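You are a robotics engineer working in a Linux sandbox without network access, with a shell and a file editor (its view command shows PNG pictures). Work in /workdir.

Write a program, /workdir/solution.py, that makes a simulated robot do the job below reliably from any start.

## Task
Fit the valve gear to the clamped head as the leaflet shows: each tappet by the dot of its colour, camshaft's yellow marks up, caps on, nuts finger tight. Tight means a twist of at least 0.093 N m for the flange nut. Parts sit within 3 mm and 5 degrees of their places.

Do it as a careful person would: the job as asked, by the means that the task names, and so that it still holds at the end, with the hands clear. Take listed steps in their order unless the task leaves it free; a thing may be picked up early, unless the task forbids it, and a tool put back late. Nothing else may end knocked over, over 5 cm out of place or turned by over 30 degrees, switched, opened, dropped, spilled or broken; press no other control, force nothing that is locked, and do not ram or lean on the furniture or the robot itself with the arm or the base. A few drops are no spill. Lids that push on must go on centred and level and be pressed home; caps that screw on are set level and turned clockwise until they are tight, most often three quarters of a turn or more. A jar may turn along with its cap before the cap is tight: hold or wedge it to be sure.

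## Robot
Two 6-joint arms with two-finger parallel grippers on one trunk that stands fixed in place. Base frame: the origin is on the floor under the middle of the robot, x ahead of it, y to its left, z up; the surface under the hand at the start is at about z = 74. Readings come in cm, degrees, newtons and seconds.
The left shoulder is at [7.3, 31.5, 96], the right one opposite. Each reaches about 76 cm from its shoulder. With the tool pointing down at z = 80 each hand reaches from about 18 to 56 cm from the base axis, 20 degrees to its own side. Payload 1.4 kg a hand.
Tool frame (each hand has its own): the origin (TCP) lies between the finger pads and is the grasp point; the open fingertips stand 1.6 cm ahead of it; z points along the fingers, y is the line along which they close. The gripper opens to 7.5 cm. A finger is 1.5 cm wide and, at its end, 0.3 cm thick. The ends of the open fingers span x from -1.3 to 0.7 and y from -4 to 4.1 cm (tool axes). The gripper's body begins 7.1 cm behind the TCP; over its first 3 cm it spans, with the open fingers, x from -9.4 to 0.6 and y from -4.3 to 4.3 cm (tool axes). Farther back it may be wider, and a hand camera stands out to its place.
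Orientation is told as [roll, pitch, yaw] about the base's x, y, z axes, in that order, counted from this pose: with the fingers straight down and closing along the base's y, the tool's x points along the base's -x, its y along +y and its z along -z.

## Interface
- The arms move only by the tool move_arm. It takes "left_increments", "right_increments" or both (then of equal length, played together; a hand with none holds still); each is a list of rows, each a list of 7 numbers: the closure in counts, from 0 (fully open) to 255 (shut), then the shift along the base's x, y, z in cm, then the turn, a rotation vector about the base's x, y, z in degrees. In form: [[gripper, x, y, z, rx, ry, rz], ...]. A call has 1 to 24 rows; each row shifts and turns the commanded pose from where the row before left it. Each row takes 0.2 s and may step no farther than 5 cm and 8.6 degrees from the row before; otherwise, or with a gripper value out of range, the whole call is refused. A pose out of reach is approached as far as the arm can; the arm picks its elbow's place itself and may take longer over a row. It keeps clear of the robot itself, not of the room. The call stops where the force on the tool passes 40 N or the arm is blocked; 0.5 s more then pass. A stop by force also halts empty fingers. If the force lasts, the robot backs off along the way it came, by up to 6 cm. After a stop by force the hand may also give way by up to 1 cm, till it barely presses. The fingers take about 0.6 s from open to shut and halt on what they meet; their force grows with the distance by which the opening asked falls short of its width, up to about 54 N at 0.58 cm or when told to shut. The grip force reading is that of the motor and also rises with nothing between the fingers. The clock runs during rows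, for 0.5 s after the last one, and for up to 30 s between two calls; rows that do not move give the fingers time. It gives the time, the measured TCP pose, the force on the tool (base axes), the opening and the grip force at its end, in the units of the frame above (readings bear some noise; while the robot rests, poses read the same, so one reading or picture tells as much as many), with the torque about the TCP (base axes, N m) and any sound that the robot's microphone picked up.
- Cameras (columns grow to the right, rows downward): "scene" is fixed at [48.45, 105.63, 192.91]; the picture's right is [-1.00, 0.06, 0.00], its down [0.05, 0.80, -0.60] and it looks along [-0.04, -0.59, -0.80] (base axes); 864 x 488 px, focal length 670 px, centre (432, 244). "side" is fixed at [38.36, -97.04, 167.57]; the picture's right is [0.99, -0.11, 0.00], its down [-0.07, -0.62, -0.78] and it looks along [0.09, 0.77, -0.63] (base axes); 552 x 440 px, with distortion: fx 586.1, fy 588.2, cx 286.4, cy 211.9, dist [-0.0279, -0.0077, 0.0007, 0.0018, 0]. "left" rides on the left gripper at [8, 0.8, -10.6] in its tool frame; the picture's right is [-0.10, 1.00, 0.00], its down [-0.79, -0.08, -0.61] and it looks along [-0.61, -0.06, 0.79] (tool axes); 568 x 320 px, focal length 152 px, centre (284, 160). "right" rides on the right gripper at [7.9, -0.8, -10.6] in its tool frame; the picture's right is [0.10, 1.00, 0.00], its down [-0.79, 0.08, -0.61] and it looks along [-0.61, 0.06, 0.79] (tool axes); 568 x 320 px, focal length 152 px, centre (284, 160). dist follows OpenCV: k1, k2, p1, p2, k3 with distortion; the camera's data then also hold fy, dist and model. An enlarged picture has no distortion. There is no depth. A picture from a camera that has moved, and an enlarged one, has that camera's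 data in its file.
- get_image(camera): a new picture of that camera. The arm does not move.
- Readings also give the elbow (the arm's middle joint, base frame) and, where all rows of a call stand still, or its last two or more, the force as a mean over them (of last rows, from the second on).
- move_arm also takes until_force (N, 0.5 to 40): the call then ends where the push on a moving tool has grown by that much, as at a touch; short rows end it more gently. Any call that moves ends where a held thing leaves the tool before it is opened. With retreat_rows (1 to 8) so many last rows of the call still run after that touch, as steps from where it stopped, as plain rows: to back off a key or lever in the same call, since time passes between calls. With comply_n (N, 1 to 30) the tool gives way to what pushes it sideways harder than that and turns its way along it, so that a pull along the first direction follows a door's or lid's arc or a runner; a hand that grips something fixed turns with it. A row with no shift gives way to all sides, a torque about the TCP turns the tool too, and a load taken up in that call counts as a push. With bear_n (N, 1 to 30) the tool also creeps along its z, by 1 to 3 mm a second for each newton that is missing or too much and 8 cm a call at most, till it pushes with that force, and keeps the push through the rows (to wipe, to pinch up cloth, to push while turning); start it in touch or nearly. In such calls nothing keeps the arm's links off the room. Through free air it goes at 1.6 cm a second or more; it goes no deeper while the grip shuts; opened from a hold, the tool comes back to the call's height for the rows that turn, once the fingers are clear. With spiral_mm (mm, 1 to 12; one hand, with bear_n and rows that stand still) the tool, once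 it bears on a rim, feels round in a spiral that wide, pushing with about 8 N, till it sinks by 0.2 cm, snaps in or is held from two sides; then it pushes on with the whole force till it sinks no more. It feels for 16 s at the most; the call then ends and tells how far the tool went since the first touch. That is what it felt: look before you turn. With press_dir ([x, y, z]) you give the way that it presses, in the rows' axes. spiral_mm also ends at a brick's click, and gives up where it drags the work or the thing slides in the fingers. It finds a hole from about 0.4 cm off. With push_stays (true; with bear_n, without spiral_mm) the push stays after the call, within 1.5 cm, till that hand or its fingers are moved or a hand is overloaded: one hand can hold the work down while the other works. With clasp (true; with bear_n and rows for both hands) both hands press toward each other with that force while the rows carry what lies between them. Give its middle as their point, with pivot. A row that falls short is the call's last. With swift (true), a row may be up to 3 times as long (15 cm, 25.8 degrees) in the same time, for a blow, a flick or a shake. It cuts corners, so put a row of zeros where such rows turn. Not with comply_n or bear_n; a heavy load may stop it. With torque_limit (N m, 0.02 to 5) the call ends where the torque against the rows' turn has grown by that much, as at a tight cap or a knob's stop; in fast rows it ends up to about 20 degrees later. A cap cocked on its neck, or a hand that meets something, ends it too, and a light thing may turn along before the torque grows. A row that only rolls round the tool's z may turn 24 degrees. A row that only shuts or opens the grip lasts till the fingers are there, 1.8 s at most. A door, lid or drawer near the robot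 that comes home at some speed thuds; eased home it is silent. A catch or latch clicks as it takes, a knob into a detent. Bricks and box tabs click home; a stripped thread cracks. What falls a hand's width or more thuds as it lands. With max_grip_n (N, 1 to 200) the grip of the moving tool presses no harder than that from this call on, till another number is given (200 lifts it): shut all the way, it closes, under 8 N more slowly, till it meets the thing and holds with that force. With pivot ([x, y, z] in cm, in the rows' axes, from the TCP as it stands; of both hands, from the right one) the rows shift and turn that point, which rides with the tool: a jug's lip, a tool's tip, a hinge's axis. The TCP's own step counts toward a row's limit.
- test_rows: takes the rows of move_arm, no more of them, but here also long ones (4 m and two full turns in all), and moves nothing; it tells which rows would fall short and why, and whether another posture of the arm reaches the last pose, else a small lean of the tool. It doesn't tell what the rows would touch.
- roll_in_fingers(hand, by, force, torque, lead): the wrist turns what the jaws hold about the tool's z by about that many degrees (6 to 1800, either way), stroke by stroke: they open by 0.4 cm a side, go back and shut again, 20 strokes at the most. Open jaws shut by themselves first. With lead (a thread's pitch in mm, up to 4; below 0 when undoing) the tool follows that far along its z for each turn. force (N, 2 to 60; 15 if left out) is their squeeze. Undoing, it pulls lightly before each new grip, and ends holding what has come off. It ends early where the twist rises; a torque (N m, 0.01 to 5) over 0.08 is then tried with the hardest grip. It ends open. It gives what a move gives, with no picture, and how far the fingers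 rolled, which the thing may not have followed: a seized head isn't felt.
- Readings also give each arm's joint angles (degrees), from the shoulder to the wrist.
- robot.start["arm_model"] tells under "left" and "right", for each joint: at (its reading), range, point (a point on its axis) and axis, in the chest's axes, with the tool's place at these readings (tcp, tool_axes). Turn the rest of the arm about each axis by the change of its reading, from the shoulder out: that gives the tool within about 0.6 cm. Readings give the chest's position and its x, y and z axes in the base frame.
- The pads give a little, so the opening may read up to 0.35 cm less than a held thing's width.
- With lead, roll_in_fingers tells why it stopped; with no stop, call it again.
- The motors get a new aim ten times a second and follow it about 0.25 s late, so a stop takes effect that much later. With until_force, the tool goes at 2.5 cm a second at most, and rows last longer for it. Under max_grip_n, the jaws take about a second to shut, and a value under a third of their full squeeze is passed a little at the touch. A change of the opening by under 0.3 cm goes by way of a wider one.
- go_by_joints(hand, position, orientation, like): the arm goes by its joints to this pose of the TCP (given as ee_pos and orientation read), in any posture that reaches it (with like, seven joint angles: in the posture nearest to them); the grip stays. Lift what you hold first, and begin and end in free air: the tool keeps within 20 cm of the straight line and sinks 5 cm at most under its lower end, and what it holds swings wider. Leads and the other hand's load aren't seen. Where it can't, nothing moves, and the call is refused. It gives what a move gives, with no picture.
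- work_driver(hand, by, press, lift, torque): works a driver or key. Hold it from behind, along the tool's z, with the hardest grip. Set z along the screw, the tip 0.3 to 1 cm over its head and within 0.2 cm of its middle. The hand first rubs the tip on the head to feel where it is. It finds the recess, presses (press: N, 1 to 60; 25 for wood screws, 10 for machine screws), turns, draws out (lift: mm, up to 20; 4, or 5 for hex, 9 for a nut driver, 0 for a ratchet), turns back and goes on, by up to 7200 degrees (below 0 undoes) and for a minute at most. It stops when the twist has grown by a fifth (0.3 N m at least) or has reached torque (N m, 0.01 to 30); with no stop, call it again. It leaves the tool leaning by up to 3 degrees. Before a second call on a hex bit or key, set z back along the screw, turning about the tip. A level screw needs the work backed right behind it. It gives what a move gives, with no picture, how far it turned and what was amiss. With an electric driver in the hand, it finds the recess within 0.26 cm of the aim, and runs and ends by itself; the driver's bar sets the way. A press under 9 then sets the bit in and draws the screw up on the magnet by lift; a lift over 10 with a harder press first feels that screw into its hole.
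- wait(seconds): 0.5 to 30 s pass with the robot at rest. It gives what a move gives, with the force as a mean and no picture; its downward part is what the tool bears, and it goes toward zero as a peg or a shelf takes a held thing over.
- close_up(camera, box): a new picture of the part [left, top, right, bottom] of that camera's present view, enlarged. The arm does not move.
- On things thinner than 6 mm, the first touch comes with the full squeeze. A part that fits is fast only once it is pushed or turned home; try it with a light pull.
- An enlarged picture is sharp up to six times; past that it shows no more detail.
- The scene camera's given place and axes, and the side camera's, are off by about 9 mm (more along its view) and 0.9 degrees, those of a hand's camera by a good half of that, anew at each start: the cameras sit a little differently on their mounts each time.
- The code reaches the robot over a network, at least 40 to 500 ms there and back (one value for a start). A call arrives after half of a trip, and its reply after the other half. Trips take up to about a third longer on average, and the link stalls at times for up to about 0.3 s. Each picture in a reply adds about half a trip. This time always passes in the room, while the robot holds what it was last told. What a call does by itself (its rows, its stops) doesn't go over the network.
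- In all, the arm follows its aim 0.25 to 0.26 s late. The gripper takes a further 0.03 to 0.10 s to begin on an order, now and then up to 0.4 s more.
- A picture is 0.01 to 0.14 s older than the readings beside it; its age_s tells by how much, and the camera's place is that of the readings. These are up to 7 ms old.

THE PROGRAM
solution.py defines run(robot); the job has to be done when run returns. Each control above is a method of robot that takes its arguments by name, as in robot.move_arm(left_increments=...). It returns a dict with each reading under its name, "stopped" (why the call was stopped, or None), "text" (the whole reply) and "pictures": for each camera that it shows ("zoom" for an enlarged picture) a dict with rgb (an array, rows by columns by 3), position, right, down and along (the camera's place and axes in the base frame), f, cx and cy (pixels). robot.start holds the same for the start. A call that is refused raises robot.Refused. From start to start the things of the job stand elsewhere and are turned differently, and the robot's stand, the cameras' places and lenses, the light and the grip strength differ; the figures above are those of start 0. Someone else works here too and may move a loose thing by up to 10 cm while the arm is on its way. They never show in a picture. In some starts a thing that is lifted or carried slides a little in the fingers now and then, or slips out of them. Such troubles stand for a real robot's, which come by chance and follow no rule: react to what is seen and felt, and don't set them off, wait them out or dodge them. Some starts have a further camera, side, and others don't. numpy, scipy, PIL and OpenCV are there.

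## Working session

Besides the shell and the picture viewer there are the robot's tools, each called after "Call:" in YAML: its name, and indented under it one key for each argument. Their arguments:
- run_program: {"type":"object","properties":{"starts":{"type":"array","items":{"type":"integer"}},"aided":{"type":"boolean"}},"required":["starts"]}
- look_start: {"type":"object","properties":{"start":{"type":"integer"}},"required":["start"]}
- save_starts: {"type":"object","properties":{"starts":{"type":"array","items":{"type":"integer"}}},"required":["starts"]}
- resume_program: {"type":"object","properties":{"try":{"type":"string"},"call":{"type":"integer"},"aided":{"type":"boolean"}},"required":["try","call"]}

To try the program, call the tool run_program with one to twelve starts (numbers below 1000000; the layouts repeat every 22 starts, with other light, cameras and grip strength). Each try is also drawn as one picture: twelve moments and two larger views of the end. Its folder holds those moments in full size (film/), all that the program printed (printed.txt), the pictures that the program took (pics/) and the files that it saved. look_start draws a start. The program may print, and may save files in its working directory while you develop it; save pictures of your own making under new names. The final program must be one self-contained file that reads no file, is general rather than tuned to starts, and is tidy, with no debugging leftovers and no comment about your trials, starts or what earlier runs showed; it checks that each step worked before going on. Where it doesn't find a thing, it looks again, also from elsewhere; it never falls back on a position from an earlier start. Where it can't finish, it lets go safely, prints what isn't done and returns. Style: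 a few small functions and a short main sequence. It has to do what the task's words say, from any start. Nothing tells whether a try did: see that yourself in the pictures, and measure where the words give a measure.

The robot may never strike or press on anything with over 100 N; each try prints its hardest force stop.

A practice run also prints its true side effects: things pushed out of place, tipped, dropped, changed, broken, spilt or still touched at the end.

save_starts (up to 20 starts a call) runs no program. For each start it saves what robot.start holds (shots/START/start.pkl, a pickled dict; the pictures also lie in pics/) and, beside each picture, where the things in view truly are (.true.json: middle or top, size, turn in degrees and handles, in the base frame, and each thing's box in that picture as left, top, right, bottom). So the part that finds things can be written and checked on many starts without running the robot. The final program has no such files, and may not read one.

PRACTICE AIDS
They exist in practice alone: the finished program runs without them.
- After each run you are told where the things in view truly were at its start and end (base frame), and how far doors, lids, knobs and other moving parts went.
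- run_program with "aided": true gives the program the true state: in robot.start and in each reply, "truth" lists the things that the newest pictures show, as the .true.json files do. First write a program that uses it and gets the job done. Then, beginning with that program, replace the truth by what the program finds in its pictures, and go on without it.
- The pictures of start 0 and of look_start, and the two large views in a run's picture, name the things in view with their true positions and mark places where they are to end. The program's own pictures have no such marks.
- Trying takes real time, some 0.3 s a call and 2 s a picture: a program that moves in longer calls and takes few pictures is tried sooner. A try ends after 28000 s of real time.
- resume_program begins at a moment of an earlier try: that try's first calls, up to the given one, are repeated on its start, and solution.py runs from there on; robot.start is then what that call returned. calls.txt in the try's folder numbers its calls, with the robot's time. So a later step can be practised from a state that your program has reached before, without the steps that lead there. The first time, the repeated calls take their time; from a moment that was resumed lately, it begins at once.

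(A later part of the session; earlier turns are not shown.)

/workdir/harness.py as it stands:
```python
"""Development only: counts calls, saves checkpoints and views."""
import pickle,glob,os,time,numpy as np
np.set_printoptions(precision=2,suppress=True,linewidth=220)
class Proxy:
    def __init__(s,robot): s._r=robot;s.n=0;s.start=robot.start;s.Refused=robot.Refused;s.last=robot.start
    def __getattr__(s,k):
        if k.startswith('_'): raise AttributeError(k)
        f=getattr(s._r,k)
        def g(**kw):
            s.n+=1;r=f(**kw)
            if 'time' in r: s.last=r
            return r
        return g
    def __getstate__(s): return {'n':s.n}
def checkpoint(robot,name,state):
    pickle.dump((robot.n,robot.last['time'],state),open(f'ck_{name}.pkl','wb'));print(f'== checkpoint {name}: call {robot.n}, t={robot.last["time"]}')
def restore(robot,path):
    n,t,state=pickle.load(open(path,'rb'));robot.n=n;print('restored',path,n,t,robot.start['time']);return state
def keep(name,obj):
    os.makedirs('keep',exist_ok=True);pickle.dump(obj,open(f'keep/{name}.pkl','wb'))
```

View /workdir/tmp/m.png

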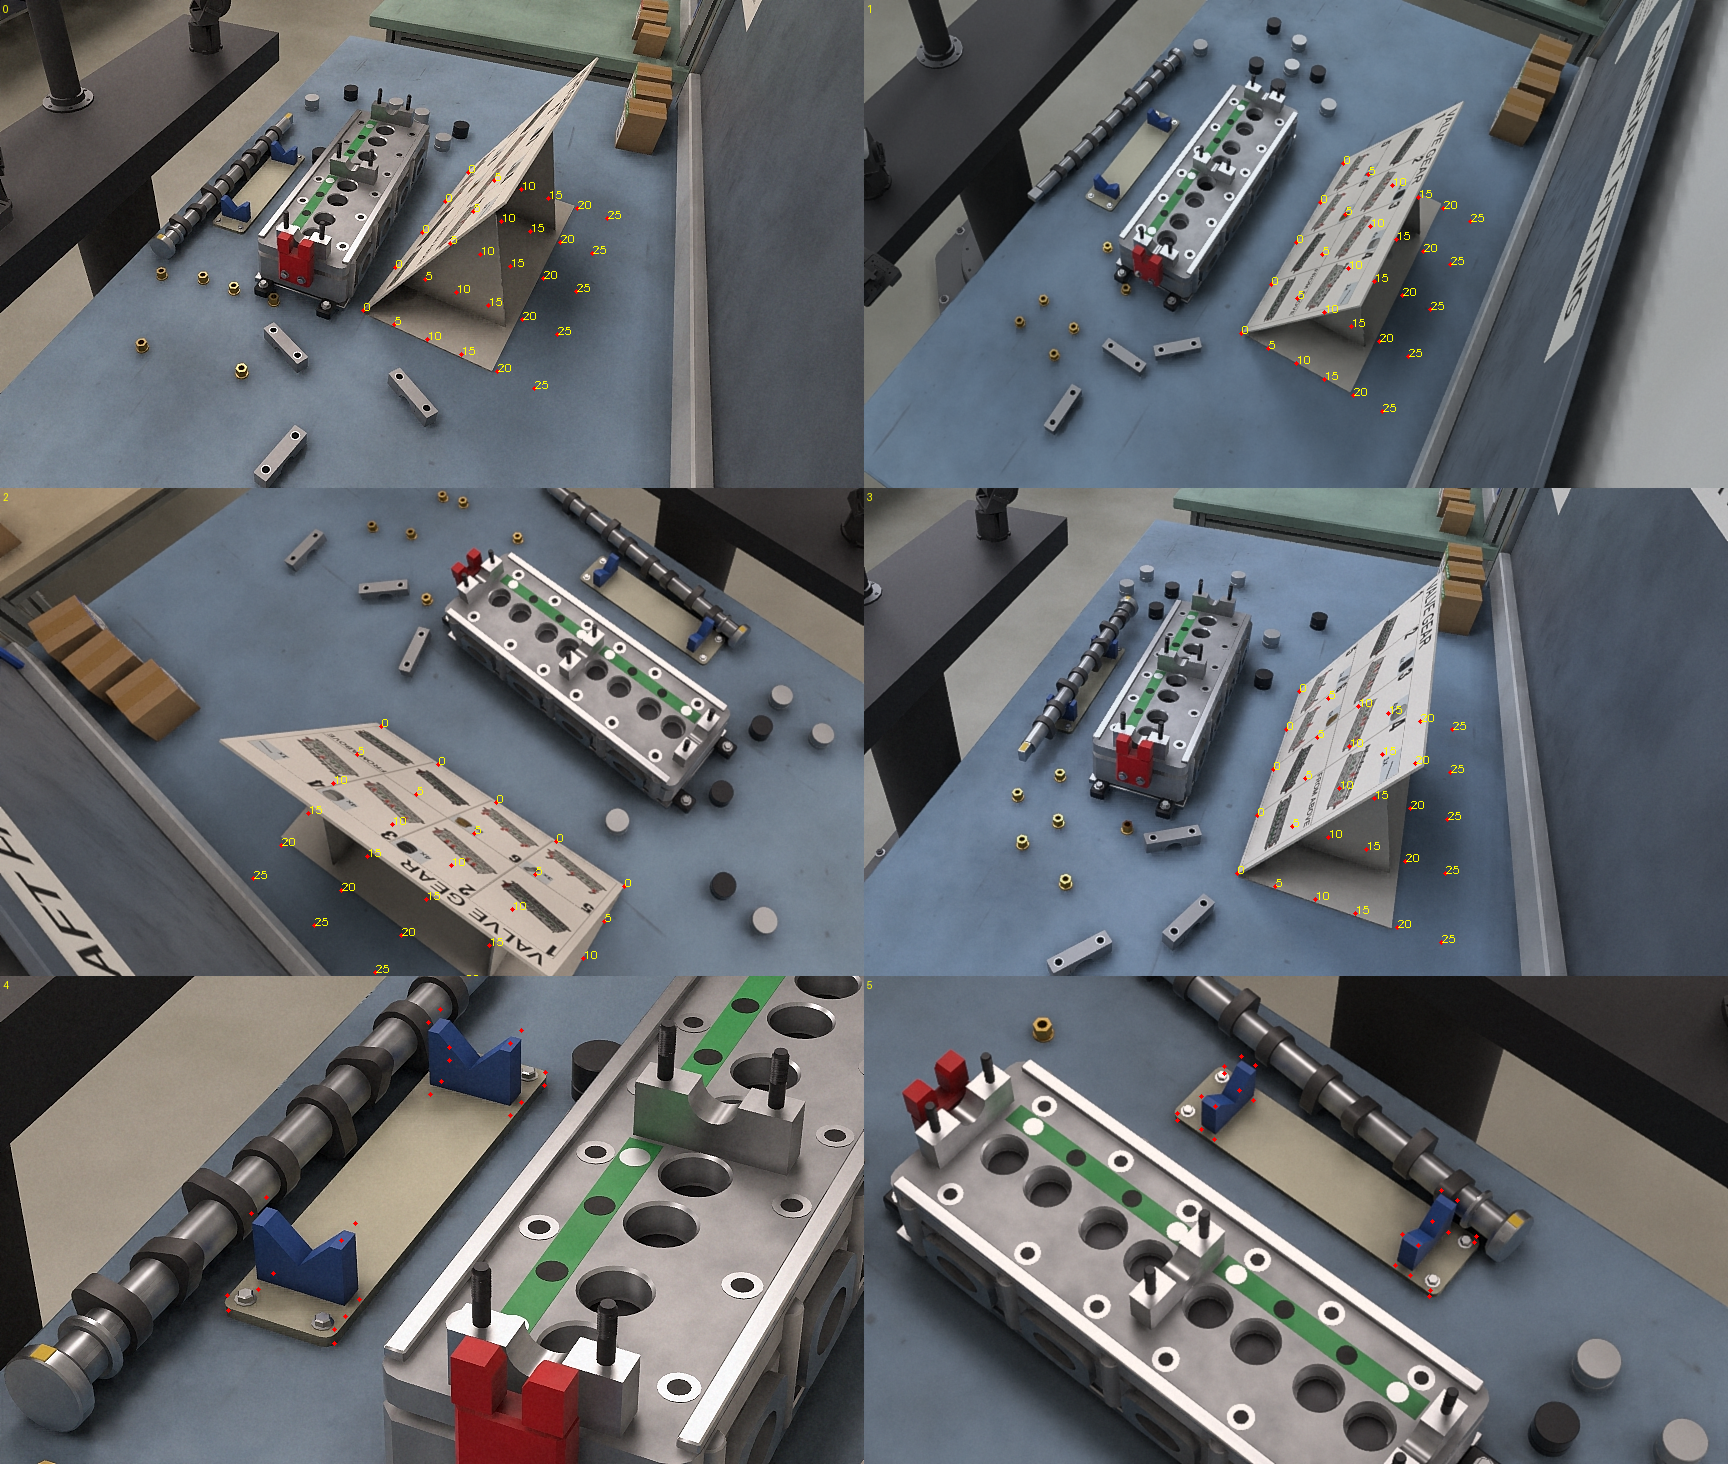

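```bash
cd /workdir && for r in 017 019 020 021; do echo "#### $r"; cat runs/${r}_start1/solution.py; done; tail -40 runs/020_start1/printed.txt | cut -c1-200
```

```text
#### 017
import sys; sys.path.insert(0,'/workdir')
from exp import *
def run(robot):
    robot=Proxy(robot);w=restore(robot,'/workdir/runs/016_start1/ck_setup.pkl');w.attach(robot)
    Y48=np.arange(0,360,7.5);SEAT=DECK-1.7
    taps=[p for p in w.parts if 'tappet' in p[0]]
    for colour,ys in (('black',(-11.9,-6.7,6.7,11.9)),('silver',(-16,-2.6,2.6,16))):
      for y in ys:
        part=next(p for p in taps if colour in p[0] and p[1][2,3]<1);goal=pose([0,y,DECK-1.1])
        pl=w.plan(part,goal,1.35,3.1,Y48,Y48,3.5,('left',))
        if len(pl)==1: continue
        c,a,A,B,*_=pl
        held=w.pick(a,part,A,3.1)
        a.move(pose(3*Z)@a.tool,pace=2)
        def upright(B,held,z):
            F=B@held;ax=F[:3,2];R=turn(np.degrees(np.cross(ax,Z)))@F[:3,:3];return pose([0,y,z],R)@inv(held)
        w.travel(a,upright(B,held,DECK+(3.4 if abs(y) in(2.6,16) else 1.8)),part,held)
        for i,z in enumerate((1,.25)):
            b=a.tool;print('  deck',a.sight_deck(w.screens(part)+[(TAPPET,a.tool@held)]) is not None,step_of(inv(b)@a.tool))
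            if i==0: held=w.in_hand(a,part,held,[.1,.03,.1,1,2,1],'over')
            n=robot.n;a.glide(upright(B,held,DECK+z),(.3,.07)[i]);print('  settled',robot.n-n,step_of(a.tool@held)[:5]-[0,y,0,0,0])
        for z in (-.15,-.6,-1.1):
            a.move(upright(B,held,DECK+z),pace=.3,until_force=12);print('  down',z,step_of(a.tool@held)[:5]-[0,y,0,0,0],a.force,a.stopped)
        a.set_opening(3.7);a.move(pose(3*Z)@a.tool,pace=2)
        part[1]=pose([0,y,SEAT]);n,F=part;v=a.look(w.around(n,F),w.screens(part))
        G,m=fit_shape([(v,TAPPET)],F,[.03,.03,.5,1,1,0],steps=combinations([0],[0],spread(1,.05),[0],[0],[0]),cell=.05);print('  seated',step_of(G),m);w.save('seated',v,name=n,frame=G,tool=a.tool,opening=a.opening)
    w.park(a)
    checkpoint(robot,'tappets',w)
#### 019
import sys; sys.path.insert(0,'/workdir')
from exp import *
def run(robot):
    robot=Proxy(robot);w=restore(robot,'/workdir/runs/016_start1/ck_setup.pkl');w.attach(robot)
    a=w.arms['left'];b=w.arms['right'];part=next(p for p in w.parts if p[0]=='camshaft')
    w.travel(b,pose([-10,-30,22],turn(Z*60)@turn(-Y*20))@DOWN);print(b.sight_deck(w.screens()) is not None)
    def watch(tag):
        v=b.look(w.around('camshaft',part[1],3),[(HEAD,I),(hand_shape(round(a.opening,1)),a.tool)])
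        G,m=fit_shape([(v,CAMSHAFT)],part[1],[.5,.5,.5,3,5,3],steps=combinations([0],[0],spread(1,.25),spread(10,1),[0],[0]),cell=.2);print('  other',step_of(G),m);w.save(tag,v,name='camshaft',frame=G)
    for y,low in ((0.9,-.8),(2.6,-.8),(4.65,-.8)):
        rel=pose(y*Y)@turned(-90*Z)@holds_at(low,np.array([0.]))[0]
        a.set_opening(6);w.travel(a,raised(part[1]@rel,6));print(a.sight_deck(w.screens()) is not None)
        v=a.look(w.around('camshaft',part[1]),w.screens(part));G,m=fit_shape([(v,CAMSHAFT)],part[1],[.5,.5,.3,1,5,2],steps=combinations(spread(.6,.2),spread(.6,.2),[0],[0],[0],[0]),cell=.2);part[1]=G;print(step_of(G),m);w.save('cam',v,name='camshaft',frame=G,tool=a.tool,opening=a.opening)
        A=part[1]@rel;a.glide(A,.15);a.set_opening(0);held=inv(a.tool)@part[1];print('closed',a.opening,a.force,robot.last['left_grasp_force'],robot.last['left_wrist_torque'],step_of(inv(A)@a.tool))
        a.move(raised(A,4),pace=.7);a.note(robot.wait(seconds=1));print('lifted',a.opening,a.force,robot.last['left_wrist_torque'],(a.tool-A)[:3,3],turn_of(a.tool@inv(A)),a.stopped)
        part[1]=a.tool@held;v=a.look(w.around('camshaft',part[1]),w.screens(part))
        G,m=fit_shape([(v,CAMSHAFT)],part[1],[.1,.2,.2,3,3,2],pivot=part[1]@pose(y*Y),steps=combinations([0],[0],[0],spread(10,1),[0],[0]),cell=.2);print(' own',step_of(G),step_of(inv(part[1])@G),m);w.save('cam',v,name='camshaft',frame=G,tool=a.tool,opening=a.opening)
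        watch('side')
        a.move(raised(A,1),pace=.7);a.move(A,pace=.4);print('down',a.force,(a.tool-A)[:3,3]);a.set_opening(6);a.move(raised(A,6),pace=2);part[1]=pose([-17,0,3.95])
#### 020
import sys; sys.path.insert(0,'/workdir')
from exp import *
def run(robot):
    robot=Proxy(robot);w=restore(robot,'/workdir/runs/016_start1/ck_setup.pkl');w.attach(robot)
    a=w.arms['left'];b=w.arms['right'];part=next(p for p in w.parts if p[0]=='camshaft')
    w.travel(b,pose([-6,-32,24],turn(Z*70)@turn(-Y*25))@DOWN);print(b.sight_deck(w.screens()) is not None)
    def watch(tag):
        v=b.look(w.around('camshaft',part[1],2),[(HEAD,I),(hand_shape(round(a.opening,1)),a.tool)])
        G,m=fit_shape([(v,CAMSHAFT)],part[1],[.5,.5,.5,3,5,3],steps=combinations([0],[0],spread(1,.25),spread(5,1),[0],[0]),cell=.2);print('  other',step_of(G),m);w.save(tag,v,name='camshaft',frame=G)
    def own(y,held):
        part[1]=a.tool@held;v=a.look(w.around('camshaft',part[1]),w.screens(part));part[1]=a.tool@held
        G,m=fit_shape([(v,CAMSHAFT)],part[1],[.1,.2,.2,3,3,2],pivot=part[1]@pose(y*Y),steps=combinations([0],[0],[0],spread(10,1),[0],[0]),cell=.2);print(' own',step_of(G),step_of(inv(part[1])@G),round(m,2));w.save('cam',v,name='camshaft',frame=G,tool=a.tool,opening=a.opening)
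        part[1]=G;return inv(a.tool)@G
    for k,(y,low,th,lean) in enumerate(((3.0,-.8,0,22),(5.2,-.5,-8,0))):
        rel=pose(y*Y)@turned(-lean*Y)@turned(-90*Z)@holds_at(low,np.array([th]))[0]
        a.set_opening(5.5);w.travel(a,raised(part[1]@rel,6));print(a.sight_deck(w.screens()) is not None)
        v=a.look(w.around('camshaft',part[1]),w.screens(part));G,m=fit_shape([(v,CAMSHAFT)],part[1],[.5,.5,.3,1,5,2],steps=combinations(spread(.6,.2),spread(.6,.2),[0],[0],[0],[0]),cell=.2);part[1]=G;print(step_of(G),m)
        A=pose(part[1][:3,3])@rel;a.glide(A,.15);a.set_opening(0);held=inv(a.tool)@part[1];print('closed',a.opening,a.force,step_of(inv(A)@a.tool))
        held=own(y,held)
        a.move(raised(A,4),pace=.7);a.note(robot.wait(seconds=1));print('lifted',a.opening,a.force,robot.last['left_wrist_torque'],(a.tool-A)[:3,3],turn_of(a.tool@inv(A)),a.stopped)
        held=own(y,held);a.note(robot.wait(seconds=20));held=own(y,held)
        if k==0:
            a.move(raised(A,.3),pace=.5);t=a.tool;a.play(a.still_rows(8),bear_n=8,press_dir=[0,0,-1]);print('down',a.force,(a.tool-t)[:3,3],(a.tool-A)[:3,3]);a.set_opening(5.5);a.move(raised(A,6),pace=2);part[1]=pose([-17,0,3.95])
    seat=pose(BEARING*Z)
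    w.travel(a,raised(seat,4.5)@inv(held),part,held)
    for h in (3,2.4,1.8,1.2,.6,.2):
        t=a.tool;ok=a.sight_deck([(HEAD,I),(CAMSHAFT,a.tool@held)]) is not None;print('deck',ok,step_of(inv(t)@a.tool))
        held=own(y,held);watch('side')
        n=robot.n;a.glide(raised(seat,h)@inv(held),.12) if h>2.5 else a.move(raised(seat,h)@inv(held),pace=.3)
        print('at',h,robot.n-n,step_of(a.tool@held),a.force)
    for k in range(2):
        t=a.tool;a.play(a.still_rows(8),bear_n=8,press_dir=[0,0,-1]);print('down',a.force,step_of(a.tool@held))
    a.set_opening(4);a.move(raised(a.tool,6),pace=2);part[1]=seat;watch('end')
    w.park(a);w.park(b);checkpoint(robot,'cam',w)
#### 021
import sys; sys.path.insert(0,'/workdir')
from exp import *
def run(robot):
    robot=Proxy(robot);w=restore(robot,'/workdir/runs/020_start1/ck_cam.pkl');w.attach(robot)
    a=w.arms['right']
    caps=[p for p in w.parts if 'cap' in p[0]];caps.sort(key=lambda p:p[1][0,3])
    for part,y in zip(caps,(0,-19.5)):
        goal=pose([0,y,BEARING+1.0])
        c,a,A,B,*_=w.plan(part,goal,.8,1.8,np.array([0,180.]),np.array([0,180.]),4,('right',))
        held=w.pick(a,part,A,1.8)
        flip=turned(180*Z*((B@held)[0,0]<0))
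        at=lambda z:pose([0,y,z])@flip@inv(held)
        w.travel(a,at(STUD_TOP+1.6),part,held)
        for i,z in enumerate((.9,.2)):
            b=a.tool;print('  deck',a.sight_deck(w.screens(part)+[(CAP,a.tool@held)]) is not None,step_of(inv(b)@a.tool))
            held=w.in_hand(a,part,held,[.1,.03,.1,1,2,1],'over')
            n=robot.n;a.glide(at(STUD_TOP+z),(.3,.07)[i]);print('  settled',robot.n-n,step_of(a.tool@held@flip)-[0,y,0,0,0,0])
        w.bear(a,6,4,spiral_mm=3);print(step_of(a.tool@held@flip)-[0,y,0,0,0,0])
        held=w.in_hand(a,part,held,[.1,.03,.1,1,2,1],'in')
        w.bear(a,8,6);print(step_of(a.tool@held@flip)-[0,y,0,0,0,0])
        a.set_opening(2.4);a.move(pose(4*Z)@a.tool,pace=2)
        part[1]=pose([0,y,BEARING]);w.measure(a,part,[.1,.1,.5,2,2,1],0,'seated')
    w.park(a);checkpoint(robot,'caps',w)
down [-0.9  1.5 -1.1] [ 0.23 -0.17 -0.48] [-0.09 -0.3  -0.07]
  route 4 0.05
True
[-16.99  -0.23   3.95  -0.25   9.49  -0.02] 0.8247208711863394
closed 2.46 [-0.1  1.5  4.8] [-0.07 -0.09 -0.1   0.44 -0.16  0.01]
 own [-16.98  -0.25   3.95  -0.08  10.12   0.07] [-0.06 -0.07  0.03  0.    0.68  0.09] 0.83
lifted 2.34 [  1.   -0.8 -11.1] [0.28, -0.05, 0.01] [-0.2  -0.2   1.76] [-0.26  0.74  0.08] None
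 own [-17.11  -0.37   5.06   5.5   11.04   0.63] [ 0.08  0.03 -0.58  5.67  0.63  1.08] 0.83
 own [-17.11  -0.37   5.08   6.02  12.14   0.73] [ 0.   -0.   -0.05  0.54  1.13  0.08] 0.85
  route 8 0.11
deck True [ 0.08 -0.13  0.13  0.33  0.21  0.02]
 own [-0.85  0.17 14.19  2.53  4.28  0.26] [ 0.02  0.02 -0.18  1.59  0.84  0.31] 0.82
  other [-0.74  0.3  14.06  2.83  3.33  0.22] 0.8677927620006046
at 3 7 [-0.09  0.08 13.94  0.28  0.17 -0.14] [  0.6   0.8 -10.7]
deck True [ 0.05 -0.02  0.03  0.17  0.29  0.31]
 own [-0.08  0.17 13.64  3.13  0.41  0.3 ] [ 0.06  0.02 -0.23  2.49  0.09  0.68] 0.79
  other [-0.    0.26 13.58  3.21 -1.49  0.09] 0.8723235738086507
at 2.4 1 [ 0.08 -0.05 13.03  0.03 -0.45  0.38] [  2.7  -2.3 -11.6]
deck True [-0.04  0.03  0.04  0.07  0.18  0.06]
 own [ 0.12 -0.09 12.98  0.23 -0.32  0.37] [ 0.01 -0.01 -0.01  0.02  0.07 -0.  ] 0.81
  other [ 0.23  0.18 12.86  0.25 -2.4   0.32] 0.8590288153525039
at 1.8 1 [ 0.01  0.14 12.92 -0.26  0.02  0.39] [  2.4  -1.5 -11. ]
deck True [ 0.05  0.07  0.02  0.04  0.26 -0.08]
 own [ 0.1   0.2  12.9   0.09  0.05  0.59] [ 0.    0.01 -0.    0.11 -0.01  0.06] 0.8
  other [ 0.19  0.35 12.82 -0.18 -1.66  0.43] 0.8415134706981287
at 1.2 1 [-0.1  -0.11 12.45 -0.31 -0.13 -0.2 ] [  0.5  -0.1 -10.4]
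deck True [ 0.17  0.13  0.03 -0.1  -0.07 -0.27]
 own [ 0.04  0.06 12.46 -0.48 -0.11 -0.06] [-0.02 -0.    0.   -0.04  0.1  -0.11] 0.82
  other [ 0.15  0.27 12.34 -0.54 -1.96 -0.11] 0.8391210595795422
at 0.6 1 [-0.1   0.1  11.88 -0.15 -0.25 -0.06] [ -1.9   0.9 -11.6]
deck True [ 0.07  0.08  0.05  0.03  0.04 -0.11]
 own [-0.    0.17 11.85 -0.16  0.53  0.03] [-0.    0.    0.   -0.03  0.75 -0.02] 0.81
  other [ 0.08  0.21 11.77 -0.28 -2.63 -0.15] 0.8683149605957019
at 0.2 1 [-0.15  0.04 11.25 -0.07  0.28 -0.03] [  0.1   0.4 -10.6]
down [ 5.1 -7.1 -4.4] [ 0.01  0.15 11.03 -0.18 -0.6   0.09]
down [-3.9  1.2 -1.5] [-0.07  0.08 10.95 -0.09 -1.    0.01]
  other [ 0.11  0.16 10.88  0.24  3.41 -0.01] 0.7562572873686133
  route 11 0.06
  route 5 0.07
== checkpoint cam: call 123, t=204.4
```

```bash
cd /workdir && cut -c1-170 runs/026_start1/printed.txt | sed -n '1,22p;48,100p'
```

```text
restored /workdir/runs/021_start1/ck_caps.pkl 220 371.0 371.2
 plan flange nut 1.0931901045919303 right 120.0 80.0 0
  route 11 0.07
  deck False [-0.  0. -0. -0.  0. -0.]
  measure flange nut [-0.    0.16 -0.02  0.    0.   -0.07] 0.92
  measure flange nut [ 0.03  0.14  0.01  0.    0.   -0.04] 0.89
  at grasp 6 [ 0.01 -0.13  0.04  0.02 -0.07  0.05]
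  closed 1.22 [-0.6  0.7  1.7] [ 0.1  -0.13  0.02  0.12  0.12  0.06]
  in hand [-0.02  0.01 -0.02 -0.2  -0.06  0.37] 0.86 open 1.22
  route 14 0.07
  deck False [0. 0. 0. 0. 0. 0.]
  in hand [ 0.01  0.   -0.01 -0.03  0.07  0.17] 0.82 open 1.22
  settled 6
     [ 0.04  0.01 14.82] [ 0.08 -0.29] D [ 0.15  0.23  0.18 -0.19 -0.1  -0.15] open 1.22 [-0.6 -0.7  0.6] [0.0, 0.02, 0.01]  []
  deck False [ 0. -0.  0. -0.  0.  0.]
  settled 3
     [-0.01  0.01 13.93] [-0.15 -0.36] D [ 0.1   0.1   0.07 -0.09 -0.14 -0.02] open 1.22 [-0.6  0.  -0.5] [0.0, 0.05, 0.0]  []
== checkpoint over: call 247, t=412.7
    on [-0.01 -0.15 13.68] [-0.03 -0.28] D [-0.    0.44  0.03 -0.23  0.26  0.03] open 1.22 [ 0.1 -0.3  0.5] [-0.05, 0.14, -0.01]  []
    push [-0.06  0.04 13.61] [-0.02 -0.18] D [ 0.01  1.26  0.49 -0.46  1.05 -0.06] open 1.22 [-0.5 -1.5  4. ] [0.08, -0.02, 0.06]  []
    turned [ 0.02 -0.05 13.59] D5 0.36 open 1.22 tz -0.01  []
    back [ 0.02  0.09 13.58] D5 -0.19 open 2.81 tz 0.01  []
    turned [ 0.06 -0.17 13.04] D5 0.74 open 1.22 tz 0.03  []
    back [-0.07  0.   13.09] D5 -0.20 open 2.81 tz 0.0  []
  seen [ -0.06   0.01  13.05   0.37   0.41 -39.23] 0.89
    65 [-0.03 -0.15 13.06] D5 1.61 open 1.22 tz 0.12  []
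    50 [ 0.01 -0.13 13.08] D5 2.18 open 1.23 tz 0.31  []
    35 [ 0.02 -0.11 13.08] D5 3.61 open 1.26 tz 0.49  []
    20 [ 0.16 -0.08 13.07] D5 3.06 open 1.36 tz 0.41  []
    5 [ 0.04 -0.13 13.08] D5 1.89 open 1.37 tz 0.21  []
    -10 [ 0.14 -0.12 13.08] D5 0.71 open 1.25 tz 0.01  []
    -25 [ 0.23 -0.17 13.11] D5 3.92 open 1.23 tz 0.49  []
    -40 [ 0.13 -0.15 13.09] D5 3.04 open 1.34 tz 0.41  []
    -55 [ 0.   -0.05 13.06] D5 2.12 open 1.37 tz 0.31  []
    -70 [ 0.15 -0.22 13.06] D5 0.93 open 1.27 tz 0.04  []
    -85 [ 0.12 -0.23 13.06] D5 3.17 open 1.22 tz 0.43  []
    -100 [ 0.09 -0.06 13.05] D5 3.18 open 1.34 tz 0.47  []
    back [-0.03 -0.05 12.99] D5 -0.28 open 2.84 tz 0.0  []
  seen [ -0.07   0.07  13.01   0.83   0.15 -19.4 ] 0.93
```

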